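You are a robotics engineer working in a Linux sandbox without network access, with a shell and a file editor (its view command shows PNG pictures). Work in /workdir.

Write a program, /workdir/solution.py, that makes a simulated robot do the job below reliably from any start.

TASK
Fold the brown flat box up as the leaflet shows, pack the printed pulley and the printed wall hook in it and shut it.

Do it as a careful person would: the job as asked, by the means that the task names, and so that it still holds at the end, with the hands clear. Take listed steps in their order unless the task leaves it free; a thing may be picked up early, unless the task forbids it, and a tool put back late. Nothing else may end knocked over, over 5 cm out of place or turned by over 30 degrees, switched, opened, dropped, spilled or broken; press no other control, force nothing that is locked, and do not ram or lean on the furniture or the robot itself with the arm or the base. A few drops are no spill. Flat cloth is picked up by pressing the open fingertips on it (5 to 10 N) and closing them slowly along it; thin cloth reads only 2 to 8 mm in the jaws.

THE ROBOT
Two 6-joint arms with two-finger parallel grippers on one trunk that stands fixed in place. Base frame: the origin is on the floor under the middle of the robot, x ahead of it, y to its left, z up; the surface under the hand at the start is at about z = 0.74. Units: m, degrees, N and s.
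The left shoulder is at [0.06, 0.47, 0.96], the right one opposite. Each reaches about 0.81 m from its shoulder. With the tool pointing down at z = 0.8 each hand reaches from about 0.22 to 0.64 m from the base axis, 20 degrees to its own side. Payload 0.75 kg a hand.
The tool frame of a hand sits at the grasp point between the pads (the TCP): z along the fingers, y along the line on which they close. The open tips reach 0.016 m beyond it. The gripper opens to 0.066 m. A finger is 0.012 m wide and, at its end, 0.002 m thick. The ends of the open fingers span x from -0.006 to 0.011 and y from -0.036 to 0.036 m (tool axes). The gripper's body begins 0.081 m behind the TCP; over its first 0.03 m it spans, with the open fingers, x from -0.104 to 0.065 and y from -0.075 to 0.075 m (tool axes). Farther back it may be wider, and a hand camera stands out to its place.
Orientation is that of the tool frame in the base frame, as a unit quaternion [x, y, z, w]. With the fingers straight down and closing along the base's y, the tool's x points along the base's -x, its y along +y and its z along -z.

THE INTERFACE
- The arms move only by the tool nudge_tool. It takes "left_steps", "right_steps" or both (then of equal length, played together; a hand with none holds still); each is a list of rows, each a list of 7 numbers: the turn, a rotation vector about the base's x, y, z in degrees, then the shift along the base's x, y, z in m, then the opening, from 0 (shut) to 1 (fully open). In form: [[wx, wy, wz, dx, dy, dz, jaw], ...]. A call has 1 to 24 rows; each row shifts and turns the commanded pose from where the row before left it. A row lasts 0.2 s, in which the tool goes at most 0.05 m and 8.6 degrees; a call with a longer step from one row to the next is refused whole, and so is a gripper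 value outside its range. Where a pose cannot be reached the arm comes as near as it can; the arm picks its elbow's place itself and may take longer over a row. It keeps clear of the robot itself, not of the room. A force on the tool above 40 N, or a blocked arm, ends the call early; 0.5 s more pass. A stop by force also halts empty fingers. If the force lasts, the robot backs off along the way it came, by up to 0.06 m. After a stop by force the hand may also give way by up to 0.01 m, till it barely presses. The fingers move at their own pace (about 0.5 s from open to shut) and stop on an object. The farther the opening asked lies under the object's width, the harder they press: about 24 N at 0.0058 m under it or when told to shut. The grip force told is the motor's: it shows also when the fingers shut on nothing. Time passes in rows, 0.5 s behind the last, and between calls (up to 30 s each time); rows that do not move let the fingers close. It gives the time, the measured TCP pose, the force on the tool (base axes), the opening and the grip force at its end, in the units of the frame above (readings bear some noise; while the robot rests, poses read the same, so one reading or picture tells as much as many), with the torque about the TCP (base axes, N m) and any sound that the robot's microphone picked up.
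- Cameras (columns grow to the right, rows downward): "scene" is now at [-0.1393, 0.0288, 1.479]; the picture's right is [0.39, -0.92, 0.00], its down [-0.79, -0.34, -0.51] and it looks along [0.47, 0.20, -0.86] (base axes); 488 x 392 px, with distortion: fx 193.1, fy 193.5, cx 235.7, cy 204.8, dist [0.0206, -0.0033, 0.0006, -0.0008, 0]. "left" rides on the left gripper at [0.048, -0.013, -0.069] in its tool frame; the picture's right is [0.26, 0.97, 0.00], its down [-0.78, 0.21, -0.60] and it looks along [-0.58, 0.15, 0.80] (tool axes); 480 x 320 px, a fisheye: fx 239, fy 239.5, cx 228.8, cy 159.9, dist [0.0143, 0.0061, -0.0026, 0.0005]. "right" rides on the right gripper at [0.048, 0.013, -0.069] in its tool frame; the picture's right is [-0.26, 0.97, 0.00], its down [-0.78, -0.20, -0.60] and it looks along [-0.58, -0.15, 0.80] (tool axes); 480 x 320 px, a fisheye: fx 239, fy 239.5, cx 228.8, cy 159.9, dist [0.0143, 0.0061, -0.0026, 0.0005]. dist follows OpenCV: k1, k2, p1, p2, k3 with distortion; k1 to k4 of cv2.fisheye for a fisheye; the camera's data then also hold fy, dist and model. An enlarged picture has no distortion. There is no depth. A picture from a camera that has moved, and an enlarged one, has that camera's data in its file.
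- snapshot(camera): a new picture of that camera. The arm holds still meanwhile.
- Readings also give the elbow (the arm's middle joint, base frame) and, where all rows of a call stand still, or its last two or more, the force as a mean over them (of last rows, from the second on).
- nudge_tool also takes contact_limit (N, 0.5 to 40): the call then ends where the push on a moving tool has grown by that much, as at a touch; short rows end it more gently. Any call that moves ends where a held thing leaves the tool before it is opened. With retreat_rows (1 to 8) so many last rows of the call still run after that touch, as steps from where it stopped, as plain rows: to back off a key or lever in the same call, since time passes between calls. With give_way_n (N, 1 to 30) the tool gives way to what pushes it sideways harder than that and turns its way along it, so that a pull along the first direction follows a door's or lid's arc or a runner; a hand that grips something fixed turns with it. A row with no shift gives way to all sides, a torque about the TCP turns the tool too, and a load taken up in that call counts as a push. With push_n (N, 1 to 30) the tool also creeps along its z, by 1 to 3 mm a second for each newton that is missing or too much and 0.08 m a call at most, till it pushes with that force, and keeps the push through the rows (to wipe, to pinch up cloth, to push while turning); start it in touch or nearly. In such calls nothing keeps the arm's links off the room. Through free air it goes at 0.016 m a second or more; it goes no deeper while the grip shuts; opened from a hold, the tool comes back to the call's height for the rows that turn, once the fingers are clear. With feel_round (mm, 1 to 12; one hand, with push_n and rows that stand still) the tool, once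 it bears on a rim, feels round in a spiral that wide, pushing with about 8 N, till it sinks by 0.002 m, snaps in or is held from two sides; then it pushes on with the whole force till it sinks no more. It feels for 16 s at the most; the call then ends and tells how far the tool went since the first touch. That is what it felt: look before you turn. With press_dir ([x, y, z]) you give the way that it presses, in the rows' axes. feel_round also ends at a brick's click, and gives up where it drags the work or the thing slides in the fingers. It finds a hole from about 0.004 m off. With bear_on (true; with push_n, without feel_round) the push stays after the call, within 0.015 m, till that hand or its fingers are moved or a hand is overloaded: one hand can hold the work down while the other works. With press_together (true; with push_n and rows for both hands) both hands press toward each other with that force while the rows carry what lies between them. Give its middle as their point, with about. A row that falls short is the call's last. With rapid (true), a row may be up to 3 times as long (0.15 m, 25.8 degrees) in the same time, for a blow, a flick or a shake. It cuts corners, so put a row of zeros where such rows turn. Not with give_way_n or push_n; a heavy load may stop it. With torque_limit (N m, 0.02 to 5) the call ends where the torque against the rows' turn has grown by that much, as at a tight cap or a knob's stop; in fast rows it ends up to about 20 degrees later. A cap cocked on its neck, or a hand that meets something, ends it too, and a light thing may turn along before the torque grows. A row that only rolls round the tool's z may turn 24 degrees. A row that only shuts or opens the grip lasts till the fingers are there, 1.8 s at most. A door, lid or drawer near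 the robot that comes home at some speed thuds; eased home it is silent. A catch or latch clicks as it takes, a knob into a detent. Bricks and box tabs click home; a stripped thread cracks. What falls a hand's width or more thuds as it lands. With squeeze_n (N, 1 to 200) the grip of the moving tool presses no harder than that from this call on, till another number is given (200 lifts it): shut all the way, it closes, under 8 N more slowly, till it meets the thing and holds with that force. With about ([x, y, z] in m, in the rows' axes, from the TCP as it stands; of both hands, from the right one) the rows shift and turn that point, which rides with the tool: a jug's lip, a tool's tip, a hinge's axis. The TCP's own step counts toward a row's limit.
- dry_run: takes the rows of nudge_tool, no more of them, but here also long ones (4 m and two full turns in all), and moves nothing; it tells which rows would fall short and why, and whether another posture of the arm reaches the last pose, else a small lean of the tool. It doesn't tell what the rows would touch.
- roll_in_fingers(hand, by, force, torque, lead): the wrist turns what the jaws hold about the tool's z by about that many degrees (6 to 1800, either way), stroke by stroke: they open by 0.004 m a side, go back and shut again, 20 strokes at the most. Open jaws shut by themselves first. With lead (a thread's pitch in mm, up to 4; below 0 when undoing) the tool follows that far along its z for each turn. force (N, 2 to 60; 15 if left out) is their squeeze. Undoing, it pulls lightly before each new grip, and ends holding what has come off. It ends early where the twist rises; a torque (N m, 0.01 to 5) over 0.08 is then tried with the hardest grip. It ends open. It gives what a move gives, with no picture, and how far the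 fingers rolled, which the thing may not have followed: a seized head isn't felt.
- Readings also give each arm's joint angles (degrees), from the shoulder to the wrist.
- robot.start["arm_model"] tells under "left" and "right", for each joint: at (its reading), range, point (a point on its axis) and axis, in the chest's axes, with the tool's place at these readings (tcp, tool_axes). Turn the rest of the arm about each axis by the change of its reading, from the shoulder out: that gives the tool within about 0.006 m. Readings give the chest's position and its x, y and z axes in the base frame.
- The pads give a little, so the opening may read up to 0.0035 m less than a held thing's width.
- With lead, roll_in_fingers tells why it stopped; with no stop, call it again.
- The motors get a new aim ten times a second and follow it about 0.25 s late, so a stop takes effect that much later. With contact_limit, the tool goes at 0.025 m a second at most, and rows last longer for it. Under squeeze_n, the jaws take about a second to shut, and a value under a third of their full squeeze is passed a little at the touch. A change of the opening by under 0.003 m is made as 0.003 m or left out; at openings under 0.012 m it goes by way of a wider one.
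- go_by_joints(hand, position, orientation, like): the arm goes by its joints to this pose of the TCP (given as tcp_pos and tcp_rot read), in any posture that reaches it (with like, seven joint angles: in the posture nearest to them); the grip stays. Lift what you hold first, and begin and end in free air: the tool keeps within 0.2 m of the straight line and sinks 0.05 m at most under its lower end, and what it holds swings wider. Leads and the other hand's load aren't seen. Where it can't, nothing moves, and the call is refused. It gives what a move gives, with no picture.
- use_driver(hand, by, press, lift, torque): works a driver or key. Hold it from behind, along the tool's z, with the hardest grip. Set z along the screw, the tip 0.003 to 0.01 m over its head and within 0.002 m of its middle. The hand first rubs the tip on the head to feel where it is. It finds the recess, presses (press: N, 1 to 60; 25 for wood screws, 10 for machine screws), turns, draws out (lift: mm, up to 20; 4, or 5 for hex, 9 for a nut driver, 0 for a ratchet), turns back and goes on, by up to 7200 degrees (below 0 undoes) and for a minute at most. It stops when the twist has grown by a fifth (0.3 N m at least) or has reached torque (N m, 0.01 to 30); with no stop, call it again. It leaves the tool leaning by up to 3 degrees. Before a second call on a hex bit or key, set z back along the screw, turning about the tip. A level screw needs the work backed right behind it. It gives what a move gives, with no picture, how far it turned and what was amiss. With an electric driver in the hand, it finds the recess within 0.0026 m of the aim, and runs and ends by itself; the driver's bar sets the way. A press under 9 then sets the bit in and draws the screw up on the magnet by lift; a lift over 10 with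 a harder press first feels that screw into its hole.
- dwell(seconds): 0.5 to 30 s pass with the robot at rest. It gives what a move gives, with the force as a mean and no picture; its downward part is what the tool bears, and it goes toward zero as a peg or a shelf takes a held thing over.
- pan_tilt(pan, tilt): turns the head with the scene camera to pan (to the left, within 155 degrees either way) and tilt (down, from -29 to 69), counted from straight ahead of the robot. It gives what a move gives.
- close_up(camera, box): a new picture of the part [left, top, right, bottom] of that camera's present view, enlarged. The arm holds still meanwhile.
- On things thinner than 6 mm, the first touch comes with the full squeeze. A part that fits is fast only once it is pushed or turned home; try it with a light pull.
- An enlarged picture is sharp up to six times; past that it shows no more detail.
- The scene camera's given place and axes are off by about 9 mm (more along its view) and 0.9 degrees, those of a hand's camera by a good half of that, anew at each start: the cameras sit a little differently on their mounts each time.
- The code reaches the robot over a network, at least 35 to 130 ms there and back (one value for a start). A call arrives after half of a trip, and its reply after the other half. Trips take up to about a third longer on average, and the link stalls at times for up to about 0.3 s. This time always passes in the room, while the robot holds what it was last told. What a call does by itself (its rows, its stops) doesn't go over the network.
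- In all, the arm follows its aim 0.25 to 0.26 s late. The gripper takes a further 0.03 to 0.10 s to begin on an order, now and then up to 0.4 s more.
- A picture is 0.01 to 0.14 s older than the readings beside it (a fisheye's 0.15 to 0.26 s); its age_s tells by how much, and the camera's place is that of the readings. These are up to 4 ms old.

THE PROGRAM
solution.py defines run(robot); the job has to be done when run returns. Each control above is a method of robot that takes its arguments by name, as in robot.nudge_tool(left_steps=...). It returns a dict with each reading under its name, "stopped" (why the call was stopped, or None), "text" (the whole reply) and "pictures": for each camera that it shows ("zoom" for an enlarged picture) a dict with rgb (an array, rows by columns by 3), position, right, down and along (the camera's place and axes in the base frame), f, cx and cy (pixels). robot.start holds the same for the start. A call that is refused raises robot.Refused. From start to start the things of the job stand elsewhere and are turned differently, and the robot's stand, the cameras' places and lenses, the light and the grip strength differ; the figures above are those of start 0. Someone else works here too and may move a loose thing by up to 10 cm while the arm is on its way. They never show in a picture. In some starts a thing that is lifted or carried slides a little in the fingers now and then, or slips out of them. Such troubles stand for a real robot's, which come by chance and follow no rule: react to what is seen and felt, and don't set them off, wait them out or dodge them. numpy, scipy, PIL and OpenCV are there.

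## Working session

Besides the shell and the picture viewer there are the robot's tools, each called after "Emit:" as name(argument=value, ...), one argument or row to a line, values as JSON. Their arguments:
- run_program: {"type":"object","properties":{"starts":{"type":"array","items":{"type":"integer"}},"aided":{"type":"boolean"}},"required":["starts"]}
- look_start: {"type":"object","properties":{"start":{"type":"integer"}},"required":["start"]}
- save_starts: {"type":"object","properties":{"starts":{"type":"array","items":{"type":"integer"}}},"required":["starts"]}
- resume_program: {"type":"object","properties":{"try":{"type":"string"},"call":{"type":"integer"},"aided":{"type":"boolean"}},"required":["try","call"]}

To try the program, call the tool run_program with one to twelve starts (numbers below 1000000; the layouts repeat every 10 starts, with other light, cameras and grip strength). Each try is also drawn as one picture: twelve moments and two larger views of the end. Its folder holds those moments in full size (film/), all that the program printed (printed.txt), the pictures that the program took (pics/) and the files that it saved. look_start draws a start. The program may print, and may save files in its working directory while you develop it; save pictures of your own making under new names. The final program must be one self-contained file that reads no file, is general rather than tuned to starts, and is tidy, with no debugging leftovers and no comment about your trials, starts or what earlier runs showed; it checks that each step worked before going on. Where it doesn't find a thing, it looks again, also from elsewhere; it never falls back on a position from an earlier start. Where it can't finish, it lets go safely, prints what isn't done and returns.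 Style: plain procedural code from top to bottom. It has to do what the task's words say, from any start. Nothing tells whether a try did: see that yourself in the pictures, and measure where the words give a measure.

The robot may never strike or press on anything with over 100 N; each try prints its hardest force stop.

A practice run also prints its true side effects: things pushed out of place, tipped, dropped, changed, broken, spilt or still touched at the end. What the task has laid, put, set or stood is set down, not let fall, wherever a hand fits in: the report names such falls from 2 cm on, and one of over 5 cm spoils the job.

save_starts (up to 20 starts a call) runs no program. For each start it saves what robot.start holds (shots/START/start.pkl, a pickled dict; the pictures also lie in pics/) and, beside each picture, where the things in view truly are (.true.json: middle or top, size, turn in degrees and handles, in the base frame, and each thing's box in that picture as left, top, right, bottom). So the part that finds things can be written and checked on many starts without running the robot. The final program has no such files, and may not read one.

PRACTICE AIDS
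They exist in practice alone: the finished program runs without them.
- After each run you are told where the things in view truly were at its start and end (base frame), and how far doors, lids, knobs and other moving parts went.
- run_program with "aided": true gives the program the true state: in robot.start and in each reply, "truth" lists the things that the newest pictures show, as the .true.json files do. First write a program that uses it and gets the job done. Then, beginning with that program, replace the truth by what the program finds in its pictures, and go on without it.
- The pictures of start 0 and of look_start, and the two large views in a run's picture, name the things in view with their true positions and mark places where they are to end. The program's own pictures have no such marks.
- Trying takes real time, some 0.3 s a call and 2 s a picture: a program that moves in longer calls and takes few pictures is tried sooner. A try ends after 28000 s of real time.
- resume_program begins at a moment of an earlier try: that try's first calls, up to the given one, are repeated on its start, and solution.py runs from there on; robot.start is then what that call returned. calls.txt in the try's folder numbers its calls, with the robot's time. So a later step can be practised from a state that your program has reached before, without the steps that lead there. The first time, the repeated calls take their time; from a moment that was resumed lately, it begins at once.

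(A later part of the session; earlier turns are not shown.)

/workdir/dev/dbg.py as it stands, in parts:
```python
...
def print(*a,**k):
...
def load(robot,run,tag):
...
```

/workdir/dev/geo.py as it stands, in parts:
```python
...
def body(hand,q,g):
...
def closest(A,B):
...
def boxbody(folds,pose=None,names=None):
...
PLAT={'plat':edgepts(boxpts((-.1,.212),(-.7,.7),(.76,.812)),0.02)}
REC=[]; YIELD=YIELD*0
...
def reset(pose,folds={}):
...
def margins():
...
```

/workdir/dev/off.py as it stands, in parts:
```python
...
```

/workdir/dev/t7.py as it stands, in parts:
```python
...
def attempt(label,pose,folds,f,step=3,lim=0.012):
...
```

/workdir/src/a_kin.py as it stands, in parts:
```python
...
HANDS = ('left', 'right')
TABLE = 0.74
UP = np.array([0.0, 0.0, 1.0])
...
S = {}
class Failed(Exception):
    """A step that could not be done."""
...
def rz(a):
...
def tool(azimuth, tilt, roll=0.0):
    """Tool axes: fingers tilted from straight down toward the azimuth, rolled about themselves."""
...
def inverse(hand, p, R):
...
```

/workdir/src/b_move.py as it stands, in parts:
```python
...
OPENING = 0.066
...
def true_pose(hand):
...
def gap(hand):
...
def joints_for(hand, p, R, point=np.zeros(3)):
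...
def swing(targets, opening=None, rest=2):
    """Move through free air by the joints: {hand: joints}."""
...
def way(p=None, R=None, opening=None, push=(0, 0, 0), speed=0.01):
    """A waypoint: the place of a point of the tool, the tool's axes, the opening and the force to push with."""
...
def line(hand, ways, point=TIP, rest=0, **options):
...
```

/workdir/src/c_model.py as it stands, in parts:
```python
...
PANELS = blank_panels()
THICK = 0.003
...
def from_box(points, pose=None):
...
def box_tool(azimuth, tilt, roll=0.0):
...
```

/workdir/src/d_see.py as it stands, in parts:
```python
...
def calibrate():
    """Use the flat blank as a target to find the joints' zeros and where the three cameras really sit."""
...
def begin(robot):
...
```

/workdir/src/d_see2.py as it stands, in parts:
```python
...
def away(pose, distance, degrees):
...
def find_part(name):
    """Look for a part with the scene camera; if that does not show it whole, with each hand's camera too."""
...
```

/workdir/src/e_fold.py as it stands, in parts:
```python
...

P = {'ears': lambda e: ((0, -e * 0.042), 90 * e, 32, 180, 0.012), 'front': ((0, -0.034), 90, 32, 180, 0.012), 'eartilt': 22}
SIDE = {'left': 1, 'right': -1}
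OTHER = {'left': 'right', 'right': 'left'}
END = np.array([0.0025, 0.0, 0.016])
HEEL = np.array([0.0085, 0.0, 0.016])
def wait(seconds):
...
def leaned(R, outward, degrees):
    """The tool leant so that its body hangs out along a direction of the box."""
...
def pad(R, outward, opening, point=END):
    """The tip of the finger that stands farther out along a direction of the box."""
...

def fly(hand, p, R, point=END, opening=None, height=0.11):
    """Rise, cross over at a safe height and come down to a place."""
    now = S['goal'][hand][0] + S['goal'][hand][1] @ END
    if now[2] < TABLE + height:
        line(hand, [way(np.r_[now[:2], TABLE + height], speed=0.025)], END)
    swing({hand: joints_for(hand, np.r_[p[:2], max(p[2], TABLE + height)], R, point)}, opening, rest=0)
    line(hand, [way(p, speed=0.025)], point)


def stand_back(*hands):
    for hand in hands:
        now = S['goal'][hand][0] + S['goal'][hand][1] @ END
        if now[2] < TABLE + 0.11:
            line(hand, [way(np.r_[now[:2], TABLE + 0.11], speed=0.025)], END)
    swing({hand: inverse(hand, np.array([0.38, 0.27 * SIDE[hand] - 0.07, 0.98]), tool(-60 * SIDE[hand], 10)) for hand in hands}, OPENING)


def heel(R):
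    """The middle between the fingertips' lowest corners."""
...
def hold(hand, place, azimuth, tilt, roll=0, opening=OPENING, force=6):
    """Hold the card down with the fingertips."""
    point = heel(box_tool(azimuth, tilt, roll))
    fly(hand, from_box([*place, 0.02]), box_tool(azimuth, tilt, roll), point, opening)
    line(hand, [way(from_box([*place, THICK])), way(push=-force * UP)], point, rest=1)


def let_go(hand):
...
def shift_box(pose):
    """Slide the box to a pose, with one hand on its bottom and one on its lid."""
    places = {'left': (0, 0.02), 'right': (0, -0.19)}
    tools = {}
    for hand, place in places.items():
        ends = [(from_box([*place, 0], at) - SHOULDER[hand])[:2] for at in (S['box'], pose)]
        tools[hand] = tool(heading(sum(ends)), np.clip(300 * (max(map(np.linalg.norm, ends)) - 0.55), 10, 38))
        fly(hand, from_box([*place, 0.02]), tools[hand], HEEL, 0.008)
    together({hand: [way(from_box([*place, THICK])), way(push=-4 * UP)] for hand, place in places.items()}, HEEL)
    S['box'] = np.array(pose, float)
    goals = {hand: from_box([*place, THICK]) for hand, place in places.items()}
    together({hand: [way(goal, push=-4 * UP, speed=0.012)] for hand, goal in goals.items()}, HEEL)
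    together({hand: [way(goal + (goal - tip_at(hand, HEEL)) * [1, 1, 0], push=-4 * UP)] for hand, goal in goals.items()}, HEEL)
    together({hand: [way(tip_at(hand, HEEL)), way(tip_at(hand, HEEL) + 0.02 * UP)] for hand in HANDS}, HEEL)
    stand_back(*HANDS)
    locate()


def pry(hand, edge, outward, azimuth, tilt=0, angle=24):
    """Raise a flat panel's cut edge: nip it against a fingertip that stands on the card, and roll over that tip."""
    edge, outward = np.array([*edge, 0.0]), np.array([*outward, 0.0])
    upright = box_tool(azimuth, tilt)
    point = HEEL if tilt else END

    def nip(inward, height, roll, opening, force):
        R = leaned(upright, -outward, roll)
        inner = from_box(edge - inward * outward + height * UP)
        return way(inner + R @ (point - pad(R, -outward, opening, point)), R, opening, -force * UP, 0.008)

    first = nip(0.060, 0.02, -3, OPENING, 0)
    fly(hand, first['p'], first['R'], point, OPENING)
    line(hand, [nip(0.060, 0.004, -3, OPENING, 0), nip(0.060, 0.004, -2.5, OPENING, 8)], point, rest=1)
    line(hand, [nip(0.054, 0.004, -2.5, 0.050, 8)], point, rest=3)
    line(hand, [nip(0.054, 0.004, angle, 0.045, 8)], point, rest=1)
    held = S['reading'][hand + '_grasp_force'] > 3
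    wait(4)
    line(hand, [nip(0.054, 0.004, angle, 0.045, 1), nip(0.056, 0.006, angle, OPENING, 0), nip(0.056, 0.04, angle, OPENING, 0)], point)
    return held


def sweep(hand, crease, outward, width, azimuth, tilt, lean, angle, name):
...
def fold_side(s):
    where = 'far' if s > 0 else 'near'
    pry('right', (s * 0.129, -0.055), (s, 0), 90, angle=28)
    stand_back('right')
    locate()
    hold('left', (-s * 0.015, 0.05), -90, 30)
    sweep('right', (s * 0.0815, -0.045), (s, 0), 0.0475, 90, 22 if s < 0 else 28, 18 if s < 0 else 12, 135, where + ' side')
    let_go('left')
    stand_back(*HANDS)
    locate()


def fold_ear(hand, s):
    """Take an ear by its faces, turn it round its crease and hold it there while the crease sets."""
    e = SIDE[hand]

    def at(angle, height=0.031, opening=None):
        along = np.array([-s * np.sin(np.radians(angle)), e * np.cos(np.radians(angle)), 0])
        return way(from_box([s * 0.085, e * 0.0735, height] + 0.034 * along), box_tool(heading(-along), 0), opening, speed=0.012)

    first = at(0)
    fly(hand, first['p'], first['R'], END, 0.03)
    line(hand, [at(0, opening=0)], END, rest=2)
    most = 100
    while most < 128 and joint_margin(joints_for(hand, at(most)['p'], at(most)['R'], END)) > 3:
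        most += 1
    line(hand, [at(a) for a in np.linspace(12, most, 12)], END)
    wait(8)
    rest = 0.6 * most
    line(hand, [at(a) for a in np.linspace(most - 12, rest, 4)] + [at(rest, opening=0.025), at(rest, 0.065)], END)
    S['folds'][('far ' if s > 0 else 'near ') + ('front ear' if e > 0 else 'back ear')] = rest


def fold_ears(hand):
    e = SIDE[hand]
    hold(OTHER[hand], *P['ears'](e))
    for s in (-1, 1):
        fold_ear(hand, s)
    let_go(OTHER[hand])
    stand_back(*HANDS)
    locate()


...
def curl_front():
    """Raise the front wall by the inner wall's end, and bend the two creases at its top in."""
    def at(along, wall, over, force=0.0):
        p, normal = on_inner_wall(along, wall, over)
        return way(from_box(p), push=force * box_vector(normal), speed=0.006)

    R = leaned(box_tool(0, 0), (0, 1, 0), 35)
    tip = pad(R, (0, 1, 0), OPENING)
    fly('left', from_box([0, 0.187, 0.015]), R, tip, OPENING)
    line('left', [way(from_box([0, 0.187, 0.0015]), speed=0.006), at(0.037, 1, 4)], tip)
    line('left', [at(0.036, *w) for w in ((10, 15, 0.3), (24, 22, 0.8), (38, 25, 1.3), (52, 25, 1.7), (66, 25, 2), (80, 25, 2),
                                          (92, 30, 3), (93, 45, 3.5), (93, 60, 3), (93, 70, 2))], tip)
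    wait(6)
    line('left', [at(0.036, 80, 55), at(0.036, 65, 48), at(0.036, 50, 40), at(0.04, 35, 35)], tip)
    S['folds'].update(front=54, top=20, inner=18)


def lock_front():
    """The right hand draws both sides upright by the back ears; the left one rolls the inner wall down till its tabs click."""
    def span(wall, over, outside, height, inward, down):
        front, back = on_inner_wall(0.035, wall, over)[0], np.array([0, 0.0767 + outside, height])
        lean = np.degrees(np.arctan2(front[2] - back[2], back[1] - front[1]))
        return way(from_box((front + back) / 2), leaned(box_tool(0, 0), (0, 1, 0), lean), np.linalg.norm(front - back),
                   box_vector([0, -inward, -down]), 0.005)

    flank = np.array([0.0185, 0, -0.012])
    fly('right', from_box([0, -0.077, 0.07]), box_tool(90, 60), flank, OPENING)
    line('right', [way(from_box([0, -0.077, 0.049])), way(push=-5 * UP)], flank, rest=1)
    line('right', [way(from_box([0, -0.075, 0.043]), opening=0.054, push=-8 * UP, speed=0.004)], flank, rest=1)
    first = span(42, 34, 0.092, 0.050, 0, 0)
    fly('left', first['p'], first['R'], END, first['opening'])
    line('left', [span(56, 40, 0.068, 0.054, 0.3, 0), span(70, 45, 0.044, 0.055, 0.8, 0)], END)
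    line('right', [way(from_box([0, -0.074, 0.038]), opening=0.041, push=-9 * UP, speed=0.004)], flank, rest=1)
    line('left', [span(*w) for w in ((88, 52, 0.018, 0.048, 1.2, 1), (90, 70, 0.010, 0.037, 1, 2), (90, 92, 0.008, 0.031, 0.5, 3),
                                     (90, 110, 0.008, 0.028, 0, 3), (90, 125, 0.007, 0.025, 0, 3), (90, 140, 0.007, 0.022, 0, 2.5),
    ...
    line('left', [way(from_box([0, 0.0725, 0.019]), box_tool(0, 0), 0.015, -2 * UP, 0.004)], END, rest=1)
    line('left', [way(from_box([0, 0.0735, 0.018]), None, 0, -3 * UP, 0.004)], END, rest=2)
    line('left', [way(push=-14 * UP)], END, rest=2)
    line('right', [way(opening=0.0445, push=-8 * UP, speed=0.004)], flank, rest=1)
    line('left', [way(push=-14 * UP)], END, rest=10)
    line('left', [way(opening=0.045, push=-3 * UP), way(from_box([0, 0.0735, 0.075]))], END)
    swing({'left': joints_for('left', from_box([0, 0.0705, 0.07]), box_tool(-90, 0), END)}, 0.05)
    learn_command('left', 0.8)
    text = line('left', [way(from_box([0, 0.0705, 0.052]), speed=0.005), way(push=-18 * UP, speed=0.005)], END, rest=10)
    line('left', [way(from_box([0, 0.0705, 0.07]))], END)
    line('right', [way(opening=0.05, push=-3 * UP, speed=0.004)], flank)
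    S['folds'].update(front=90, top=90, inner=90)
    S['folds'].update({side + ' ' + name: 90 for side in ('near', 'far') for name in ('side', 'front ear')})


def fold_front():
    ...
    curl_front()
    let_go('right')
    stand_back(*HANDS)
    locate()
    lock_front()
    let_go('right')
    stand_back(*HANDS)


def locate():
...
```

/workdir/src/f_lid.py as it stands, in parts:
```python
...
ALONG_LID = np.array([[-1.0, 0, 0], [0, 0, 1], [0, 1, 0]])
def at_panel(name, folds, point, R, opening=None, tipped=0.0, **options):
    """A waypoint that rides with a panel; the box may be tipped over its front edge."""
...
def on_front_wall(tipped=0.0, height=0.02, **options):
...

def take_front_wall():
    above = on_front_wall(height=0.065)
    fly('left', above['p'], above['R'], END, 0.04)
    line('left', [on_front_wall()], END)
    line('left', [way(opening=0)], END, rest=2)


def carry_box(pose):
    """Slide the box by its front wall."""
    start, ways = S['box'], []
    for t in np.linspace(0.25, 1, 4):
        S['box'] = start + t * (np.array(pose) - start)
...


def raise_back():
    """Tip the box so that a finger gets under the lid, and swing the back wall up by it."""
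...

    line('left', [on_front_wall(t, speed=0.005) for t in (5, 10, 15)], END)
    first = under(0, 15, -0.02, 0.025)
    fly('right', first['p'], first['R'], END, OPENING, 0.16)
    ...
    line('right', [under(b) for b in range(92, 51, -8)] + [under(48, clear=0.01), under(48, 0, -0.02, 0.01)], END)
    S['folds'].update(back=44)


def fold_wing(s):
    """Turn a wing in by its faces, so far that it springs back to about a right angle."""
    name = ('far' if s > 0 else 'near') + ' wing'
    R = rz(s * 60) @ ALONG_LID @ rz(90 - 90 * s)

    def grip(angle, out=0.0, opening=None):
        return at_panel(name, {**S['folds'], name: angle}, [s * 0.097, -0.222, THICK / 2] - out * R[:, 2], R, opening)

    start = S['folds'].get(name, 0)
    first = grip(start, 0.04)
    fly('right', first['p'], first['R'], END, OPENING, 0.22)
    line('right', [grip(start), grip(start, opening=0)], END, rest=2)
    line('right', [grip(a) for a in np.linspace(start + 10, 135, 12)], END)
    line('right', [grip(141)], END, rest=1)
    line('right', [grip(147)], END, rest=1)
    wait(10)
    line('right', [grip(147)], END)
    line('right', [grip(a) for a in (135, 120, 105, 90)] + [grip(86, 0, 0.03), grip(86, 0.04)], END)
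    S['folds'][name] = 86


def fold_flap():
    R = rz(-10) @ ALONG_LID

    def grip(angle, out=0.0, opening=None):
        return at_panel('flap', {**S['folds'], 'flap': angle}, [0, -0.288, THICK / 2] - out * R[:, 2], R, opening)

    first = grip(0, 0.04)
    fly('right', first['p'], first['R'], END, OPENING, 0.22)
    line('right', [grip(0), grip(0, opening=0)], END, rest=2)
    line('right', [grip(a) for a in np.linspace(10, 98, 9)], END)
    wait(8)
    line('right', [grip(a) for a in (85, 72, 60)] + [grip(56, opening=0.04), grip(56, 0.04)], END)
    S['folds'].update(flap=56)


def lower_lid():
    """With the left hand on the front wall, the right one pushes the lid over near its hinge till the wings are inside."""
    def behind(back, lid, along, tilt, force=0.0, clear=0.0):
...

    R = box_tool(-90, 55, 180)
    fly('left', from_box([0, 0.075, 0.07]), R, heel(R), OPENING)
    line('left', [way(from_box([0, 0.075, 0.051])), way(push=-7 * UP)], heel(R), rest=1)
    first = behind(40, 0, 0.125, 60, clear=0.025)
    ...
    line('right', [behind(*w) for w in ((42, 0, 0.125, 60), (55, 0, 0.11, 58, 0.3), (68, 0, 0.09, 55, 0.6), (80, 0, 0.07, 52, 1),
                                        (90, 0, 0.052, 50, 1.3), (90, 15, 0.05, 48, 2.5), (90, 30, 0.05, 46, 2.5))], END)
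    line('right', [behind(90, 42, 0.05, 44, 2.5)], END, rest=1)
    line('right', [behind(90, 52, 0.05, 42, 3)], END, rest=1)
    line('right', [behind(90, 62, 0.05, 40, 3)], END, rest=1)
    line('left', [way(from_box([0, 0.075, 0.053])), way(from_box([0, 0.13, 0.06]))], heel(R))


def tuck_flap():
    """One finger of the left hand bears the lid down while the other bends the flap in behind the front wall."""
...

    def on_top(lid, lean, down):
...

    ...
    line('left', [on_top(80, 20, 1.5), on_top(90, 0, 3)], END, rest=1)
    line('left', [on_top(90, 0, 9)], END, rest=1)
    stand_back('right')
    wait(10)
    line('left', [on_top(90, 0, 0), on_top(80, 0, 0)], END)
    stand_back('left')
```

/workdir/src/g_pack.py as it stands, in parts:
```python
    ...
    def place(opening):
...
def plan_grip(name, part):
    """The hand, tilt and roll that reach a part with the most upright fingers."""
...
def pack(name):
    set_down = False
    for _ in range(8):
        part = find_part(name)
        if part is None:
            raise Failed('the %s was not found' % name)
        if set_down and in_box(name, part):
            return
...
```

```bash
cd /workdir; python3 - <<'EOF'
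p='/workdir/src/e_fold.py'; s=open(p).read()
def rep(a,b,n=1):
    global s
    assert s.count(a)>=1,a
    s=s.replace(a,b)
s='\n\n'+s
rep("P = {'ears': lambda e: ((0, -e * 0.042), 90 * e, 32, 180, 0.012), 'front': ((0, -0.034), 90, 32, 180, 0.012), 'eartilt': 22}\n","")
rep('''def fly(hand, p, R, point=END, opening=None, height=0.11):
    """Rise, cross over at a safe height and come down to a place."""
    now = S['goal'][hand][0] + S['goal'][hand][1] @ END
    if now[2] < TABLE + height:
        line(hand, [way(np.r_[now[:2], TABLE + height], speed=0.025)], END)
    swing({hand: joints_for(hand, np.r_[p[:2], max(p[2], TABLE + height)], R, point)}, opening, rest=0)
    line(hand, [way(p, speed=0.025)], point)


def stand_back(*hands):
    for hand in hands:
        now = S['goal'][hand][0] + S['goal'][hand][1] @ END
        if now[2] < TABLE + 0.11:
            line(hand, [way(np.r_[now[:2], TABLE + 0.11], speed=0.025)], END)
    swing({hand: inverse(hand, np.array([0.38, 0.27 * SIDE[hand] - 0.07, 0.98]), tool(-60 * SIDE[hand], 10)) for hand in hands}, OPENING)
''','''def aimed_at(hand):
    return S['goal'][hand][0] + S['goal'][hand][1] @ END


def rise(hand, height):
    if aimed_at(hand)[2] < TABLE + height - 0.001:
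        line(hand, [way(np.r_[aimed_at(hand)[:2], TABLE + height], speed=0.025)], END)


def fly(hand, p, R, point=END, opening=None, height=0.11, watch=False):
    """Rise, cross over at a safe height and come down to a place; a box that nothing holds is watched on the way."""
    rise(hand, height)
    swing({hand: joints_for(hand, np.r_[p[:2], max(p[2], TABLE + height)], R, point)}, opening, rest=0)
    if watch:
        watch_box()
    line(hand, [way(p, speed=0.025)], point)
    if watch:
        watch_box()


def stand_back(*hands):
    for hand in hands:
        rise(hand, 0.11)
    swing({hand: inverse(hand, np.array([0.38, 0.27 * SIDE[hand] - 0.07, 0.98]), tool(-60 * SIDE[hand], 10)) for hand in hands}, OPENING)


def pinching(hand):
    return 0.0008 < gap(hand) < 0.013 and S['reading'][hand + '_grasp_force'] > 3


def check_pinch(hand, name):
    if not pinching(hand):
        raise Failed('the %s is not between the fingers' % name)
''')
rep("box_tool(azimuth, tilt, roll), point, opening)\n","box_tool(azimuth, tilt, roll), point, opening, watch=True)\n")
rep("""        fly(hand, from_box([*place, 0.02]), tools[hand], HEEL, 0.008)
""","""        fly(hand, from_box([*place, 0.02]), tools[hand], HEEL, 0.008, watch=True)
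""")
rep("""    stand_back(*HANDS)
    locate()


def pry(""","""    stand_back(*HANDS)


def pry(""")
rep("def pry(hand, edge, outward, azimuth, tilt=0, angle=24):","def pry(hand, edge, outward, azimuth):")
rep("""    upright = box_tool(azimuth, tilt)
    point = HEEL if tilt else END

    def nip(inward, height, roll, opening, force):
        R = leaned(upright, -outward, roll)
        inner = from_box(edge - inward * outward + height * UP)
        return way(inner + R @ (point - pad(R, -outward, opening, point)), R, opening, -force * UP, 0.008)

    first = nip(0.060, 0.02, -3, OPENING, 0)
    fly(hand, first['p'], first['R'], point, OPENING)
    line(hand, [nip(0.060, 0.004, -3, OPENING, 0), nip(0.060, 0.004, -2.5, OPENING, 8)], point, rest=1)
    line(hand, [nip(0.054, 0.004, -2.5, 0.050, 8)], point, rest=3)
    line(hand, [nip(0.054, 0.004, angle, 0.045, 8)], point, rest=1)
    held = S['reading'][hand + '_grasp_force'] > 3
    wait(4)
    line(hand, [nip(0.054, 0.004, angle, 0.045, 1), nip(0.056, 0.006, angle, OPENING, 0), nip(0.056, 0.04, angle, OPENING, 0)], point)
    return held
""","""
    def nip(inward, height, roll, opening, force):
        R = leaned(box_tool(azimuth, 0), -outward, roll)
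        inner = from_box(edge - inward * outward + height * UP)
        return way(inner + R @ (END - pad(R, -outward, opening)), R, opening, -force * UP, 0.008)

    first = nip(0.060, 0.02, -3, OPENING, 0)
    fly(hand, first['p'], first['R'], END, OPENING, watch=True)
    line(hand, [nip(0.060, 0.004, -3, OPENING, 0), nip(0.060, 0.004, -2.5, OPENING, 8)], END, rest=1)
    line(hand, [nip(0.054, 0.004, -2.5, 0.050, 8)], END, rest=3)
    line(hand, [nip(0.054, 0.004, 28, 0.045, 8)], END, rest=1)
    wait(4)
    line(hand, [nip(0.054, 0.004, 28, 0.045, 1), nip(0.056, 0.006, 28, OPENING, 0), nip(0.056, 0.04, 28, OPENING, 0)], END)
    stand_back(hand)
    locate()
""")
rep("""    pry('right', (s * 0.129, -0.055), (s, 0), 90, angle=28)
    stand_back('right')
    locate()
""","""    pry('right', (s * 0.129, -0.055), (s, 0), 90)
""")
rep("""    let_go('left')
    stand_back(*HANDS)
    locate()
""","""    let_go('left')
    stand_back(*HANDS)
    check_fold(where + ' side', 62, *HANDS)
""")
rep("""    e = SIDE[hand]

    def at(angle, height""","""    e = SIDE[hand]
    name = ('far ' if s > 0 else 'near ') + ('front ear' if e > 0 else 'back ear')
    if name in S['folds']:
        return

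    def at(angle, height""")
rep("""    line(hand, [at(0, opening=0)], END, rest=2)
""","""    line(hand, [at(0, opening=0)], END, rest=2)
    check_pinch(hand, name)
""")
rep("""    wait(8)
    rest = 0.6 * most
""","""    wait(8)
    check_pinch(hand, name)
    rest = 0.6 * most
""")
rep("S['folds'][('far ' if s > 0 else 'near ') + ('front ear' if e > 0 else 'back ear')] = rest","S['folds'][name] = rest")
rep("hold(OTHER[hand], *P['ears'](e))","hold(OTHER[hand], (0, -e * 0.042), 90 * e, 32, 180, 0.012)")
rep("""    let_go(OTHER[hand])
    stand_back(*HANDS)
    locate()
""","""    let_go(OTHER[hand])
    stand_back(*HANDS)
""")
rep("""    R = leaned(box_tool(0, 0), (0, 1, 0), 35)
    tip = pad""","""    pry('left', (0, 0.178), (0, 1), 0)
    hold('right', (0, -0.034), 90, 32, 180, 0.012, force=8)
    R = leaned(box_tool(0, 0), (0, 1, 0), 35)
    tip = pad""")
rep("""    S['folds'].update(front=54, top=20, inner=18)
""","""    S['folds'].update(front=54, top=20, inner=18)
    let_go('right')
    stand_back(*HANDS)
    check_fold('front', 35, *HANDS)
""")
rep("box_tool(90, 60), flank, OPENING)","box_tool(90, 60), flank, OPENING, watch=True)")
rep("    flank = np.array([0.0185, 0, -0.012])\n","    flank, clicks = np.array([0.0185, 0, -0.012]), S['clicks']\n")
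rep("text = line('left', [way(from_box([0, 0.0705, 0.052])","line('left', [way(from_box([0, 0.0705, 0.052])")
i=s.index("    S['folds'].update(front=90, top=90, inner=90)")
s=s[:i]+"""    let_go('right')
    stand_back(*HANDS)
    if S['clicks'] == clicks:
        raise Failed('the tabs did not click')
    S['folds'].update(dict.fromkeys([name for name in PANELS if 'side' in name or 'ear' in name.split()] + ['front', 'top', 'inner'], 90))
"""
open(p,'w').write(s)

p='/workdir/src/f_lid.py'; s=open(p).read()
rep("""    above = on_front_wall(height=0.065)
    fly('left', above['p'], above['R'], END, 0.04)
    line('left', [on_front_wall()], END)
    line('left', [way(opening=0)], END, rest=2)
""","""    if not pinching('left'):
        above = on_front_wall(height=0.065)
        fly('left', above['p'], above['R'], END, 0.04, watch=True)
        line('left', [on_front_wall()], END)
        line('left', [way(opening=0)], END, rest=2)
        check_pinch('left', 'front wall')
        line('left', [way(push=-5 * UP)], END)


def leave_front_wall():
    if pinching('left'):
        line('left', [way(opening=0.04), way(aimed_at('left') + 0.05 * UP)], END)
        stand_back('left')
""")
rep("""    start, ways = S['box'], []
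""","""    take_front_wall()
    start, ways = S['box'], []
""")
rep("""    line('left', [on_front_wall(t, speed=0.005) for t in (5, 10, 15)], END)
""","""    take_front_wall()
    line('left', [on_front_wall(t, speed=0.005) for t in (5, 10, 15)], END)
""")
rep("""    S['folds'].update(back=44)
""","""    S['folds'].update(back=42)
    rise('right', 0.2)
    stand_back('right')
    check_fold('back', 30, 'right')
""")
rep("""    first = grip(start, 0.04)
    fly('right', first['p'], first['R'], END, OPENING, 0.22)
    line('right', [grip(start), grip(start, opening=0)], END, rest=2)
    line('right', [grip(a) for a in np.linspace(start + 10, 135, 12)], END)
    line('right', [grip(141)], END, rest=1)
    line('right', [grip(147)], END, rest=1)
    wait(10)
    line('right', [grip(147)], END)
""","""    first = grip(start, 0.04)
    take_front_wall()
    fly('right', first['p'], first['R'], END, OPENING, 0.22)
    line('right', [grip(start), grip(start, opening=0)], END, rest=2)
    check_pinch('right', name)
    line('right', [grip(a) for a in (*np.linspace(start + 10, 135, 12), 141, 147)], END, rest=1)
    wait(12)
""")
rep("""    S['folds'][name] = 86
""","""    S['folds'][name] = 86
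    rise('right', 0.22)
    stand_back('right')
    check_fold(name, 70, 'right')
""")
rep("""    first = grip(0, 0.04)
    fly('right', first['p'], first['R'], END, OPENING, 0.22)
    line('right', [grip(0), grip(0, opening=0)], END, rest=2)
    line('right', [grip(a) for a in np.linspace(10, 98, 9)], END)
""","""    start = S['folds'].get('flap', 0)
    first = grip(start, 0.04)
    take_front_wall()
    fly('right', first['p'], first['R'], END, OPENING, 0.22)
    line('right', [grip(start), grip(start, opening=0)], END, rest=2)
    check_pinch('right', 'flap')
    line('right', [grip(a) for a in np.linspace(start + 10, 98, 9)], END)
""")
rep("""    S['folds'].update(flap=56)
""","""    S['folds'].update(flap=56)
    rise('right', 0.22)
    stand_back('right')
    check_fold('flap', 38, 'right')
""")
rep("R, heel(R), OPENING)\n    line('left', [way(from_box([0, 0.075, 0.051]))","R, heel(R), OPENING, watch=True)\n    line('left', [way(from_box([0, 0.075, 0.051]))")
rep("""(90, 15, 0.05, 48, 2.5), (90, 30, 0.05, 46, 2.5))], END)
    line('right', [behind(90, 42, 0.05, 44, 2.5)], END, rest=1)
    line('right', [behind(90, 52, 0.05, 42, 3)], END, rest=1)
    line('right', [behind(90, 62, 0.05, 40, 3)], END, rest=1)
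""","""(90, 15, 0.05, 48, 2.5), (90, 30, 0.05, 46, 2.5))], END)
    line('right', [behind(90, 42, 0.05, 44, 2.5), behind(90, 52, 0.05, 42, 3), behind(90, 62, 0.05, 40, 3)], END, rest=1)
""")
rep("""    line('left', [on_top(90, 0, 9)], END, rest=1)
    stand_back('right')
    wait(10)
    line('left', [on_top(90, 0, 0), on_top(80, 0, 0)], END)
    stand_back('left')
""","""    line('left', [on_top(90, 0, 5)], END, rest=1)
    stand_back('right')
    wait(10)
    line('left', [on_top(90, 0, 0), on_top(80, 0, 0)], END)
    stand_back('left')


def shut_lid():
    leave_front_wall()
    lower_lid()
    tuck_flap()
    S['folds'].update(back=90, lid=90, flap=90)
    wait(5)
    check_fold('lid', 84, *HANDS)
    check_fold('flap', 70, *HANDS)
""")
open(p,'w').write(s)

p='/workdir/src/g_pack.py'; s=open(p).read()
rep("""    set_down = False
    for _ in range(8):
        part = find_part(name)
        if part is None:
            raise Failed('the %s was not found' % name)
""","""    leave_front_wall()
    set_down = False
    for _ in range(8):
        part = find_part(name)
""")
rep("""        set_down = False
        hand, tilt""","""        set_down = False
        locate()
        hand, tilt""")
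open(p,'w').write(s)
EOF
cat > src/h_run.py <<'EOF'


# ---------------------------------------------------------------- the job

# What to do, and the box's pose (x, y, turn) at which both arms reach well for it.
STEPS = (('fold the near side up', (0.44, -0.055, -12), fold_side, -1),
         ('fold the far side up', (0.418, -0.055, -12), fold_side, 1),
         ('fold the back ears in', (0.418, -0.055, -12), fold_ears, 'right'),
         ('fold the front ears in', (0.42, 0.085, 0), fold_ears, 'left'),
         ('fold the front wall up', (0.42, 0.085, 0), curl_front),
         ('lock the front wall', (0.42, 0.085, 0), lock_front),
         ('fold the back wall up', (0.40, 0.02, 5), raise_back),
         ('fold the near wing in', (0.39, 0.05, -25), fold_wing, -1),
         ('fold the far wing in', (0.38, 0.05, -25), fold_wing, 1),
         ('fold the flap in', (0.39, -0.02, 10), fold_flap),
         ('pack the pulley', (0.38, 0.05, -20), pack, 'pulley'),
         ('pack the wall hook', (0.38, 0.05, -20), pack, 'wall hook'),
         ('shut the lid', (0.42, 0.03, 5), shut_lid))


def place_box(pose):
    for _ in range(4):
        locate()
        if not away(pose, 0.008, 3.5):
            return
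        if S['folds'].get('inner', 0) < 90:
            shift_box(pose)
        else:
            carry_box(pose)
    raise Failed('the box could not be moved into reach')


def back_off():
    """Open the fingers a little, draw them out along themselves and stand back."""
    for hand in HANDS[::-1]:
        try:
            p, R = true_pose(hand)
            if p[2] < TABLE + 0.2:
                line(hand, [way(opening=min(gap(hand) + 0.02, OPENING)), way(p - 0.04 * R[:, 2])], END)
                rise(hand, 0.2)
            stand_back(hand)
        except Failed as trouble:
            print('While backing off, %s.' % trouble)


def perform(what, pose, action, *arguments):
    for _ in range(4):
        try:
            place_box(pose)
            action(*arguments)
            return True
        except Failed as trouble:
            print('Trying to %s: %s.' % (what, trouble))
            back_off()
    return False


def run(robot):
    left = list(STEPS)
    try:
        begin(robot)
        calibrate()
        while left and perform(*left[0]):
            left.pop(0)
    except (Failed, robot.Refused) as trouble:
        print('Stopping: %s.' % trouble)
        back_off()
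    print('Not done: %s.' % ', '.join(step[0] for step in left) if left else 'The box is folded, packed and shut.')
EOF
cat > dev/t9.py <<'EOF'
__name__='x'
exec(open('/workdir/dev/t7.py').read())
def watch_box(): pass
def check_fold(*a): pass
def check_pinch(*a): pass
def pinching(h): return S['opening'][h]<0.001
F={n:90 for n in ('near side','far side','near back ear','far back ear','near front ear','far front ear','front','top','inner')}
F.update({'back':42})
S['depth']=2
if sys.argv[1]=='w':
  for pose in ((0.39,0.05,-25),(0.41,0.05,-25),(0.40,0.04,-15),(0.40,0.05,-20),(0.41,0.02,-10)):
    attempt('near wing',pose,F,lambda:fold_wing(-1)); print(margins())
  for pose in ((0.38,0.05,-25),(0.39,0.05,-25),(0.40,0.05,-25),(0.40,0.05,-20)):
    attempt('far wing',pose,{**F,'near wing':86},lambda:fold_wing(1)); print(margins())
EOF
python3 dev/t9.py w
```

```text
near wing (0.39, 0.05, -25)
  r fold_wing:11 lfing -5 fing-1 inner 24 | rplat -5 brack plat 45
  r fold_wing:12 lfing -5 fing-1 inner 48 | rplat -19 brack plat 51
  r fold_wing:14 lfing -5 fing-1 inner 57 | rbox 5 rail flap 78
  r fold_wing:16 lfing -5 fing-1 inner 81 | rbox -1 rail flap 81
  r fold_wing:18 lfing -5 fing-1 inner 99
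  r fold_wing:19 lfing -5 fing-1 inner 102
rows 111
{'left': (np.float64(24.28055303531366), 1), 'right': (np.float64(24.73021041605665), 4)}
near wing (0.41, 0.05, -25)
  r fold_wing:11 lfing -5 fing-1 inner 24 | rplat -5 brack plat 45
  r fold_wing:12 lfing -5 fing-1 inner 48 | rplat -19 brack plat 51
  r fold_wing:14 lfing -5 fing-1 inner 57 | rbox 5 rail flap 78
  r fold_wing:16 lfing -5 fing-1 inner 81 | rbox -1 rail flap 81
  r fold_wing:18 lfing -5 fing-1 inner 99
  r fold_wing:19 lfing -5 fing-1 inner 102
rows 111
{'left': (np.float64(21.66223936929132), 1), 'right': (np.float64(23.57195172083071), 4)}
near wing (0.4, 0.04, -15)
  r fold_wing:11 lfing -5 fing-1 inner 24
  r fold_wing:12 lfing -5 fing-1 inner 48 | rplat -19 brack plat 51
  r fold_wing:14 lfing -5 fing-1 inner 57 | rbox -6 rail flap 81 | rplat 2 brack plat 57
  r fold_wing:16 lfing -5 fing-1 inner 84 | rbox 12 rail flap 84
  r fold_wing:18 lfing -5 fing-1 inner 102
  r fold_wing:19 lfing -5 fing-1 inner 105
rows 111
{'left': (np.float64(23.87589630561645), 1), 'right': (np.float64(28.471701416382118), 4)}
near wing (0.4, 0.05, -20)
  r fold_wing:11 lfing -5 fing-1 inner 24
  r fold_wing:12 lfing -5 fing-1 inner 48 | rplat -19 brack plat 51
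  r fold_wing:14 lfing -5 fing-1 inner 57 | rbox -6 rail flap 81 | rplat 2 brack plat 57
  r fold_wing:16 lfing -5 fing-1 inner 84 | rbox 12 rail flap 84
  r fold_wing:18 lfing -5 fing-1 inner 102
  r fold_wing:19 lfing -5 fing-1 inner 105
rows 112
{'left': (np.float64(24.080278227606215), 1), 'right': (np.float64(25.764483725346096), 4)}
near wing (0.41, 0.02, -10)
  r fold_wing:11 lfing -5 fing-1 inner 24
  r fold_wing:12 lfing -5 fing-1 inner 48 | rplat -19 brack plat 54
  r fold_wing:14 lfing -5 fing-1 inner 57 | rbox -1 rail flap 81 | rplat -8 brack plat 57
  r fold_wing:16 lfing -5 fing-1 inner 84 | rbox 5 rail flap 84
  r fold_wing:18 lfing -5 fing-1 inner 102
  r fold_wing:19 lfing -5 fing-1 inner 105
rows 111
{'left': (np.float64(20.98677410765842), 1), 'right': (np.float64(26.755506870376706), 1)}
far wing (0.38, 0.05, -25)
  r fold_wing:11 lfing -5 fing-1 inner 24
  r fold_wing:12 lfing -5 fing-1 inner 39
  r fold_wing:14 lfing -5 fing-1 inner 48 | rbox -1 rail flap 72
  r fold_wing:16 lfing -5 fing-1 inner 75 | rbox 5 rail flap 75
  r fold_wing:18 lfing -5 fing-1 inner 93
  r fold_wing:19 lfing -5 fing-1 inner 96
rows 102
{'left': (np.float64(25.500624292121906), 1), 'right': (np.float64(17.65013510908696), 4)}
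far wing (0.39, 0.05, -25)
  r fold_wing:11 lfing -5 fing-1 inner 24
  r fold_wing:12 lfing -5 fing-1 inner 39
  r fold_wing:14 lfing -5 fing-1 inner 48 | rbox -1 rail flap 72
  r fold_wing:16 lfing -5 fing-1 inner 75 | rbox 5 rail flap 75
  r fold_wing:18 lfing -5 fing-1 inner 93
  r fold_wing:19 lfing -5 fing-1 inner 96
rows 102
{'left': (np.float64(24.28055303531366), 1), 'right': (np.float64(16.12055562222919), 1)}
far wing (0.4, 0.05, -25)
  r fold_wing:11 lfing -5 fing-1 inner 24
  r fold_wing:12 lfing -5 fing-1 inner 39
  r fold_wing:14 lfing -5 fing-1 inner 48 | rbox -1 rail flap 72
  r fold_wing:16 lfing -5 fing-1 inner 75 | rbox 5 rail flap 75
  r fold_wing:18 lfing -5 fing-1 inner 93
  r fold_wing:19 lfing -5 fing-1 inner 96
rows 102
{'left': (np.float64(23.003182569797602), 1), 'right': (np.float64(14.383958272460092), 1)}
far wing (0.4, 0.05, -20)
  r fold_wing:11 lfing -5 fing-1 inner 24
  r fold_wing:12 lfing -5 fing-1 inner 39
  r fold_wing:14 lfing -5 fing-1 inner 48 | rbox -8 rail flap 72
  r fold_wing:16 lfing -5 fing-1 inner 75
  r fold_wing:18 lfing -5 fing-1 inner 93
  r fold_wing:19 lfing -5 fing-1 inner 96
rows 102
{'left': (np.float64(24.080278227606215), 1), 'right': (np.float64(6.594241419971468), 1)}
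```

```bash
cd /workdir; sed -i 's/PLAT={.plat.:edgepts(boxpts((-.1,.212),(-.7,.7),(.76,.812)),0.02)}/PLAT={"plat":edgepts(boxpts((-.1,.212),(-.7,.7),(.6,.812)),0.03)}/' dev/geo.py; cat >> dev/t9.py <<'EOF'
def scan(label,pose,folds,f):
    reset(pose,folds)
    try: f()
    except Failed as e: print(label,pose,'FAIL',REC[-1][3]); return
    m=margins(); pl=min(closest(body('right',q['right'],g['right']),PLAT)[0] for q,g,_,_ in REC[::2])
    hh=min(closest(body('right',q['right'],g['right']),body('left',q['left'],g['left']))[0] for q,g,_,_ in REC[::4])
    jump=max(np.abs(a[0]['right']-b[0]['right']).max() for a,b in zip(REC,REC[1:]))
    print(label,pose,'L %.0f j%d R %.0f j%d'%(*m['left'],*m['right']),'plat %.0f hh %.0f'%(pl*1000,hh*1000),'minj4 %.0f'%min(r[0]['right'][4] for r in REC),'jump %.0f'%jump,len(REC))
if sys.argv[1]=='n':
  for pose in ((0.40,0.02,20),(0.42,0.05,20),(0.44,0.05,10),(0.45,0.05,5),(0.46,0.05,0),(0.44,0.08,10),(0.48,0.08,-10),(0.44,0.02,10),(0.43,0.02,15)):
    scan('near',pose,F,lambda:fold_wing(-1))
  F2={**F,'near wing':86,'far wing':86}
  for pose in ((0.39,-0.02,10),(0.43,0.02,15),(0.44,0.05,10),(0.40,0.02,5),(0.38,0.05,-20),(0.38,0.03,-10)):
    scan('flap',pose,F2,lambda:fold_flap())
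  for pose in ((0.40,0.02,5),(0.43,0.02,15),(0.44,0.05,10),(0.44,0.02,10),(0.42,0.085,0)):
    scan('back',pose,{**F,'back':0},lambda:raise_back())
EOF
python3 dev/t9.py n
```

```text
near (0.4, 0.02, 20) FAIL r scan:2
near (0.42, 0.05, 20) FAIL r scan:2
near (0.44, 0.05, 10) FAIL r scan:2
near (0.45, 0.05, 5) FAIL r scan:2
near (0.46, 0.05, 0) L 20 j1 R 1 j1 plat -10 hh 46 minj4 42 jump 11 111
near (0.44, 0.08, 10) FAIL r scan:2
near (0.48, 0.08, -10) L 18 j1 R 3 j1 plat -12 hh 46 minj4 54 jump 9 111
near (0.44, 0.02, 10) FAIL r scan:2
near (0.43, 0.02, 15) FAIL r scan:2
flap (0.39, -0.02, 10) L 21 j1 R 28 j4 plat 120 hh 52 minj4 47 jump 9 85
flap (0.43, 0.02, 15) L 22 j1 R 17 j1 plat 151 hh 68 minj4 54 jump 9 83
flap (0.44, 0.05, 10) L 24 j1 R 7 j1 plat 154 hh 66 minj4 49 jump 9 84
flap (0.4, 0.02, 5) L 25 j1 R 19 j4 plat 117 hh 66 minj4 41 jump 10 85
flap (0.38, 0.05, -20) FAIL r scan:2
flap (0.38, 0.03, -10) L 26 j1 R 9 j4 plat 67 hh 46 minj4 21 jump 23 89
back (0.4, 0.02, 5) L 25 j1 R 28 j1 plat 122 hh 19 minj4 51 jump 7 142
back (0.43, 0.02, 15) L 22 j1 R 16 j1 plat 150 hh 19 minj4 66 jump 6 142
back (0.44, 0.05, 10) FAIL b scan:2
back (0.44, 0.02, 10) L 21 j1 R 18 j1 plat 149 hh 19 minj4 62 jump 7 142
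back (0.42, 0.085, 0) FAIL b scan:2
```

```bash
cd /workdir; python3 - <<'EOF'
p='/workdir/src/f_lid.py'; s=open(p).read()
i=s.index('def fold_wing'); j=s.index('def fold_flap')
s=s[:i]+'''def fold_wing(s):
    """Turn a wing in by its faces, so far that it springs back to about a right angle."""
    name = ('far' if s > 0 else 'near') + ' wing'

    def grip(angle, slant=60, out=0.0, opening=None):
        R = rz(s * slant) @ ALONG_LID @ rz(90 - 90 * s)
        return at_panel(name, {**S['folds'], name: angle}, [s * 0.097, -0.222, THICK / 2] - out * R[:, 2], R, opening)

    start = S['folds'].get(name, 0)
    first = grip(start, 25, 0.05)
    take_front_wall()
    fly('right', first['p'], first['R'], END, OPENING, 0.22)
    line('right', [grip(start, 25), grip(start, 25, opening=0)], END, rest=2)
    check_pinch('right', name)
    line('right', [grip(a, 25) for a in np.linspace(start, 70, 7)] + [grip(70, 25, opening=0.016)], END)
    line('right', [grip(70), grip(70, opening=0)], END, rest=2)
    check_pinch('right', name)
    line('right', [grip(a) for a in (80, 90, 100, 110, 120, 128, 135, 141, 147)], END, rest=1)
    wait(12)
    line('right', [grip(a) for a in (135, 120, 105, 90)] + [grip(86, opening=0.03), grip(86, out=0.04)], END)
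    S['folds'][name] = 86
    rise('right', 0.22)
    stand_back('right')
    check_fold(name, 70, 'right')


'''+s[j:]
open(p,'w').write(s)
EOF
cat >> dev/t9.py <<'EOF'
if sys.argv[1]=='m':
  for pose in ((0.38,0.05,-25),(0.39,0.05,-25),(0.39,0.04,-20),(0.40,0.05,-20),(0.40,0.02,-10),(0.40,0.02,5)):
    scan('near',pose,F,lambda:fold_wing(-1))
    scan('far',pose,{**F,'near wing':86},lambda:fold_wing(1))
  attempt('near',(0.385,0.05,-25),F,lambda:fold_wing(-1))
  attempt('far',(0.385,0.05,-25),{**F,'near wing':86},lambda:fold_wing(1))
EOF
python3 dev/t9.py m
```

```text
near (0.38, 0.05, -25) L 26 j1 R 21 j4 plat -1 hh 46 minj4 29 jump 9 125
far (0.38, 0.05, -25) L 26 j1 R 21 j4 plat 51 hh 46 minj4 40 jump 8 110
near (0.39, 0.05, -25) L 24 j1 R 21 j4 plat -1 hh 46 minj4 29 jump 9 124
far (0.39, 0.05, -25) L 24 j1 R 19 j4 plat 52 hh 46 minj4 41 jump 8 110
near (0.39, 0.04, -20) L 24 j1 R 16 j4 plat 1 hh 46 minj4 24 jump 9 124
far (0.39, 0.04, -20) L 24 j1 R 18 j4 plat 56 hh 46 minj4 46 jump 9 110
near (0.4, 0.05, -20) L 24 j1 R 16 j4 plat 3 hh 46 minj4 24 jump 9 124
far (0.4, 0.05, -20) L 24 j1 R 15 j4 plat 62 hh 46 minj4 47 jump 9 111
near (0.4, 0.02, -10) L 22 j1 R 2 j4 plat 13 hh 46 minj4 10 jump 25 123
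far (0.4, 0.02, -10) L 22 j1 R 14 j4 plat 79 hh 46 minj4 43 jump 11 111
near (0.4, 0.02, 5) FAIL r scan:2
far (0.4, 0.02, 5) FAIL r scan:2
near (0.385, 0.05, -25)
  r fold_wing:11 lfing -5 fing-1 inner 24
  r fold_wing:12 lfing -5 fing-1 inner 48 | rplat 4 fing+1 plat 51
  r fold_wing:14 lfing -5 fing-1 inner 57
  r fold_wing:15 lfing -5 fing-1 inner 72
  r fold_wing:17 lfing -5 fing-1 inner 78 | rbox -6 rail flap 93
  r fold_wing:19 lfing -5 fing-1 inner 96 | rbox 12 rail flap 96
  r fold_wing:21 lfing -5 fing-1 inner 114
  r fold_wing:22 lfing -5 fing-1 inner 117
rows 124
far (0.385, 0.05, -25)
  r fold_wing:11 lfing -5 fing-1 inner 24
  r fold_wing:12 lfing -5 fing-1 inner 36
  r fold_wing:14 lfing -5 fing-1 inner 45 | rbox 9 cam flap 57
  r fold_wing:15 lfing -5 fing-1 inner 60
  r fold_wing:17 lfing -5 fing-1 inner 66 | rbox -8 rail flap 81
  r fold_wing:19 lfing -5 fing-1 inner 84
  r fold_wing:21 lfing -5 fing-1 inner 102
  r fold_wing:22 lfing -5 fing-1 inner 105
rows 110
```

```bash
cd /workdir; python3 - <<'EOF'
p='/workdir/src/f_lid.py'; s=open(p).read()
s=s.replace("""    first = grip(start, 25, 0.05)
    take_front_wall()
    fly('right', first['p'], first['R'], END, OPENING, 0.22)""","""    first = grip(start, 25, 0.05)
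    take_front_wall()
    fly('right', first['p'], first['R'], END, 0.036, 0.22)""")
open(p,'w').write(s)
EOF
cat >> dev/t9.py <<'EOF'
LAY=[((.636,.155),(.626,-.047,-62)),((.655,.1),(.61,-.205,-101)),((.596,.175),(.665,-.156,-58)),((.556,.155),(.621,-.204,-94)),((.671,.122),(.617,-.157,-114)),((.663,.123),(.657,-.12,-115)),((.653,.134),(.566,-.216,-100)),((.655,.1),(.639,-.081,-109)),((.655,.1),(.652,-.205,-60)),((.597,.15),(.649,-.184,-116))]
F3={**F,'near wing':86,'far wing':86,'flap':56}
def take(*a): return None
def locate(): pass
def holding(*a): return True
def packtest(pose,name,x,y,yaw=0,mirror=1):
    global find_part,fit_part,release
    reset(pose,F3); stand_back(*HANDS); part=dict(fit=1,place=np.array([x,y,TABLE]),yaw=yaw,mirror=mirror); log=[]
    def find_part(n):
        if log and log[-1][1]<=15: raise Failed('done')
        if log: part['place']=np.array([*STAGE(log[-1][0]),TABLE])
        log.append(plan_grip(n,part)); return part
    def fit_part(*a): return part
    try: pack(name)
    except Failed as e: msg=str(e)
    h=log[0][0] if log else 'right'
    cl=min((*closest({k:v for k,v in body(h,q[h],g[h]).items()},{k:v for k,v in boxbody(F3).items() if k!='bottom'}),i,t) for i,(q,g,_,t) in enumerate(REC))
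    print(name,x,y,yaw,mirror,log,msg,'clear %.0f'%(cl[0]*1000),cl[1:])
STAGE=lambda h:(0.585,0.22*SIDE[h])
if sys.argv[1]=='p':
  pose=eval(sys.argv[2])
  for p_,h_ in LAY: packtest(pose,'wall hook',*h_)
  for p_,h_ in LAY[:5]: packtest(pose,'pulley',*p_)
  for h_ in ((.6,0,-90),(.7,-.1,-90),(.55,-.1,-90),(.6,.04,-90),(.68,-.02,-90),(.53,-.28,-90)): packtest(pose,'wall hook',*h_)
  for p_ in ((.6,0),(.7,.05),(.55,.05),(.5,.2),(.72,.15)): packtest(pose,'pulley',*p_)
EOF
python3 dev/t9.py p "(0.38,0.05,-20)"; python3 - <<'EOF'
import json,glob
for f in sorted(glob.glob('/workdir/shots/*/pics/*scene*.true.json'))[:3]:
    t=json.load(open(f)); t=t if isinstance(t,list) else t.get('things',t)
    for x in t:
        if 'hook' in x['name']: print(x)
EOF
```

```text
wall hook 0.626 -0.047 -62 1 [('right', 35, 180), ('right', 20, 180), ('right', 20, 180), ('right', 20, 180), ('right', 20, 180), ('right', 20, 180), ('right', 20, 180), ('right', 20, 180)] the wall hook could not be put in the box clear 36 ('rail', 'far wing', 38, 'r packtest:8')
wall hook 0.61 -0.205 -101 1 [('right', 15, 0)] done clear 22 ('rail', 'near side', 65, 'r packtest:8')
wall hook 0.665 -0.156 -58 1 [('right', 25, 0), ('right', 20, 180), ('right', 20, 180), ('right', 20, 180), ('right', 20, 180), ('right', 20, 180), ('right', 20, 180), ('right', 20, 180)] the wall hook could not be put in the box clear 32 ('brack', 'far wing', 49, 'r packtest:8')
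wall hook 0.621 -0.204 -94 1 [('right', 20, 0), ('right', 20, 0), ('right', 20, 0), ('right', 20, 0), ('right', 20, 0), ('right', 20, 0), ('right', 20, 0), ('right', 20, 0)] the wall hook could not be put in the box clear 58 ('rail', 'far wing', 42, 'r packtest:8')
wall hook 0.617 -0.157 -114 1 [('right', 20, 180), ('right', 15, 0)] done clear 23 ('cam', 'near back ear', 152, 'r packtest:8')
wall hook 0.657 -0.12 -115 1 [('right', 35, 0), ('right', 15, 0)] done clear 23 ('cam', 'near back ear', 128, 'r packtest:8')
wall hook 0.566 -0.216 -100 1 [('right', 15, 0)] done clear 22 ('rail', 'near side', 63, 'r packtest:8')
wall hook 0.639 -0.081 -109 1 [('right', 40, 0), ('right', 15, 0)] done clear 23 ('rail', 'near side', 131, 'r packtest:8')
wall hook 0.652 -0.205 -60 1 [('right', 20, 180), ('right', 20, 180), ('right', 20, 180), ('right', 20, 180), ('right', 20, 180), ('right', 20, 180), ('right', 20, 180), ('right', 20, 180)] the wall hook could not be put in the box clear 72 ('cam', 'far wing', 104, 'r packtest:8')
wall hook 0.649 -0.184 -116 1 [('right', 20, 180), ('right', 10, 180)] done clear 22 ('brack', 'far wing', 157, 'r packtest:8')
pulley 0.636 0.155 0 1 [('left', 20, 0), ('left', 0, 0)] done clear 16 ('fing-1', 'near back ear', 141, 'l packtest:8')
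pulley 0.655 0.1 0 1 [('left', 40, 0)] a place is out of the left arm's reach clear 40 ('rail', 'far side', 27, 'l packtest:8')
pulley 0.596 0.175 0 1 [('left', 10, 0)] done clear 14 ('fing+1', 'near side', 66, 'l packtest:8')
pulley 0.556 0.155 0 1 [('left', 5, 0)] done clear 14 ('fing-1', 'near back ear', 73, 'l packtest:8')
pulley 0.671 0.122 0 1 [('left', 40, 0)] a place is out of the left arm's reach clear 45 ('rail', 'front', 29, 'l packtest:8')
wall hook 0.6 0 -90 1 [('left', 35, 180), ('left', 0, 180)] done clear -5 ('rail', 'front', 39, 'l packtest:8')
wall hook 0.7 -0.1 -90 1 [] the wall hook lies out of reach clear 126 ('fing+1', 'flap', 7, 'b packtest:2')
wall hook 0.55 -0.1 -90 1 [('right', 15, 0)] done clear 20 ('rail', 'far wing', 30, 'r packtest:8')
wall hook 0.6 0.04 -90 1 [('left', 25, 0), ('left', 0, 180)] done clear 8 ('rail', 'top', 48, 'l packtest:8')
wall hook 0.68 -0.02 -90 1 [] the wall hook lies out of reach clear 126 ('fing+1', 'flap', 7, 'b packtest:2')
wall hook 0.53 -0.28 -90 1 [('right', 20, 0), ('right', 20, 0), ('right', 20, 0), ('right', 20, 0), ('right', 20, 0), ('right', 20, 0), ('right', 20, 0), ('right', 20, 0)] the wall hook could not be put in the box clear 46 ('rail', 'far wing', 20, 'r packtest:8')
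pulley 0.6 0 0 1 [('right', 45, 0), ('right', 20, 0), ('right', 20, 0), ('right', 20, 0), ('right', 20, 0), ('right', 20, 0), ('right', 20, 0), ('right', 20, 0)] the pulley could not be put in the box clear 20 ('fore', 'flap', 43, 'r packtest:8')
pulley 0.7 0.05 0 1 [] the pulley lies out of reach clear 126 ('fing+1', 'flap', 7, 'b packtest:2')
pulley 0.55 0.05 0 1 [('left', 20, 0), ('left', 0, 0)] done clear 5 ('cam', 'top', 39, 'l packtest:8')
pulley 0.5 0.2 0 1 [('left', 0, 0)] done clear 16 ('fing-1', 'near back ear', 69, 'l packtest:8')
pulley 0.72 0.15 0 1 [] the pulley lies out of reach clear 126 ('fing+1', 'flap', 7, 'b packtest:2')
{'name': 'printed wall hook', 'centre': [0.626, -0.047, 0.749], 'size': [0.072, 0.036, 0.019], 'yaw': -62.0, 'tilt': 0, 'foot_top_z': [0.74, 0.759], 'box': [303, 158, 319, 167]}
{'name': 'printed wall hook', 'centre': [0.61, -0.205, 0.749], 'size': [0.072, 0.036, 0.019], 'yaw': -101.0, 'tilt': 0, 'foot_top_z': [0.74, 0.759], 'box': [285, 200, 299, 208]}
{'name': 'printed wall hook', 'centre': [0.665, -0.156, 0.749], 'size': [0.072, 0.036, 0.019], 'yaw': -58.0, 'tilt': 0, 'foot_top_z': [0.74, 0.759], 'box': [222, 175, 236, 190]}
```

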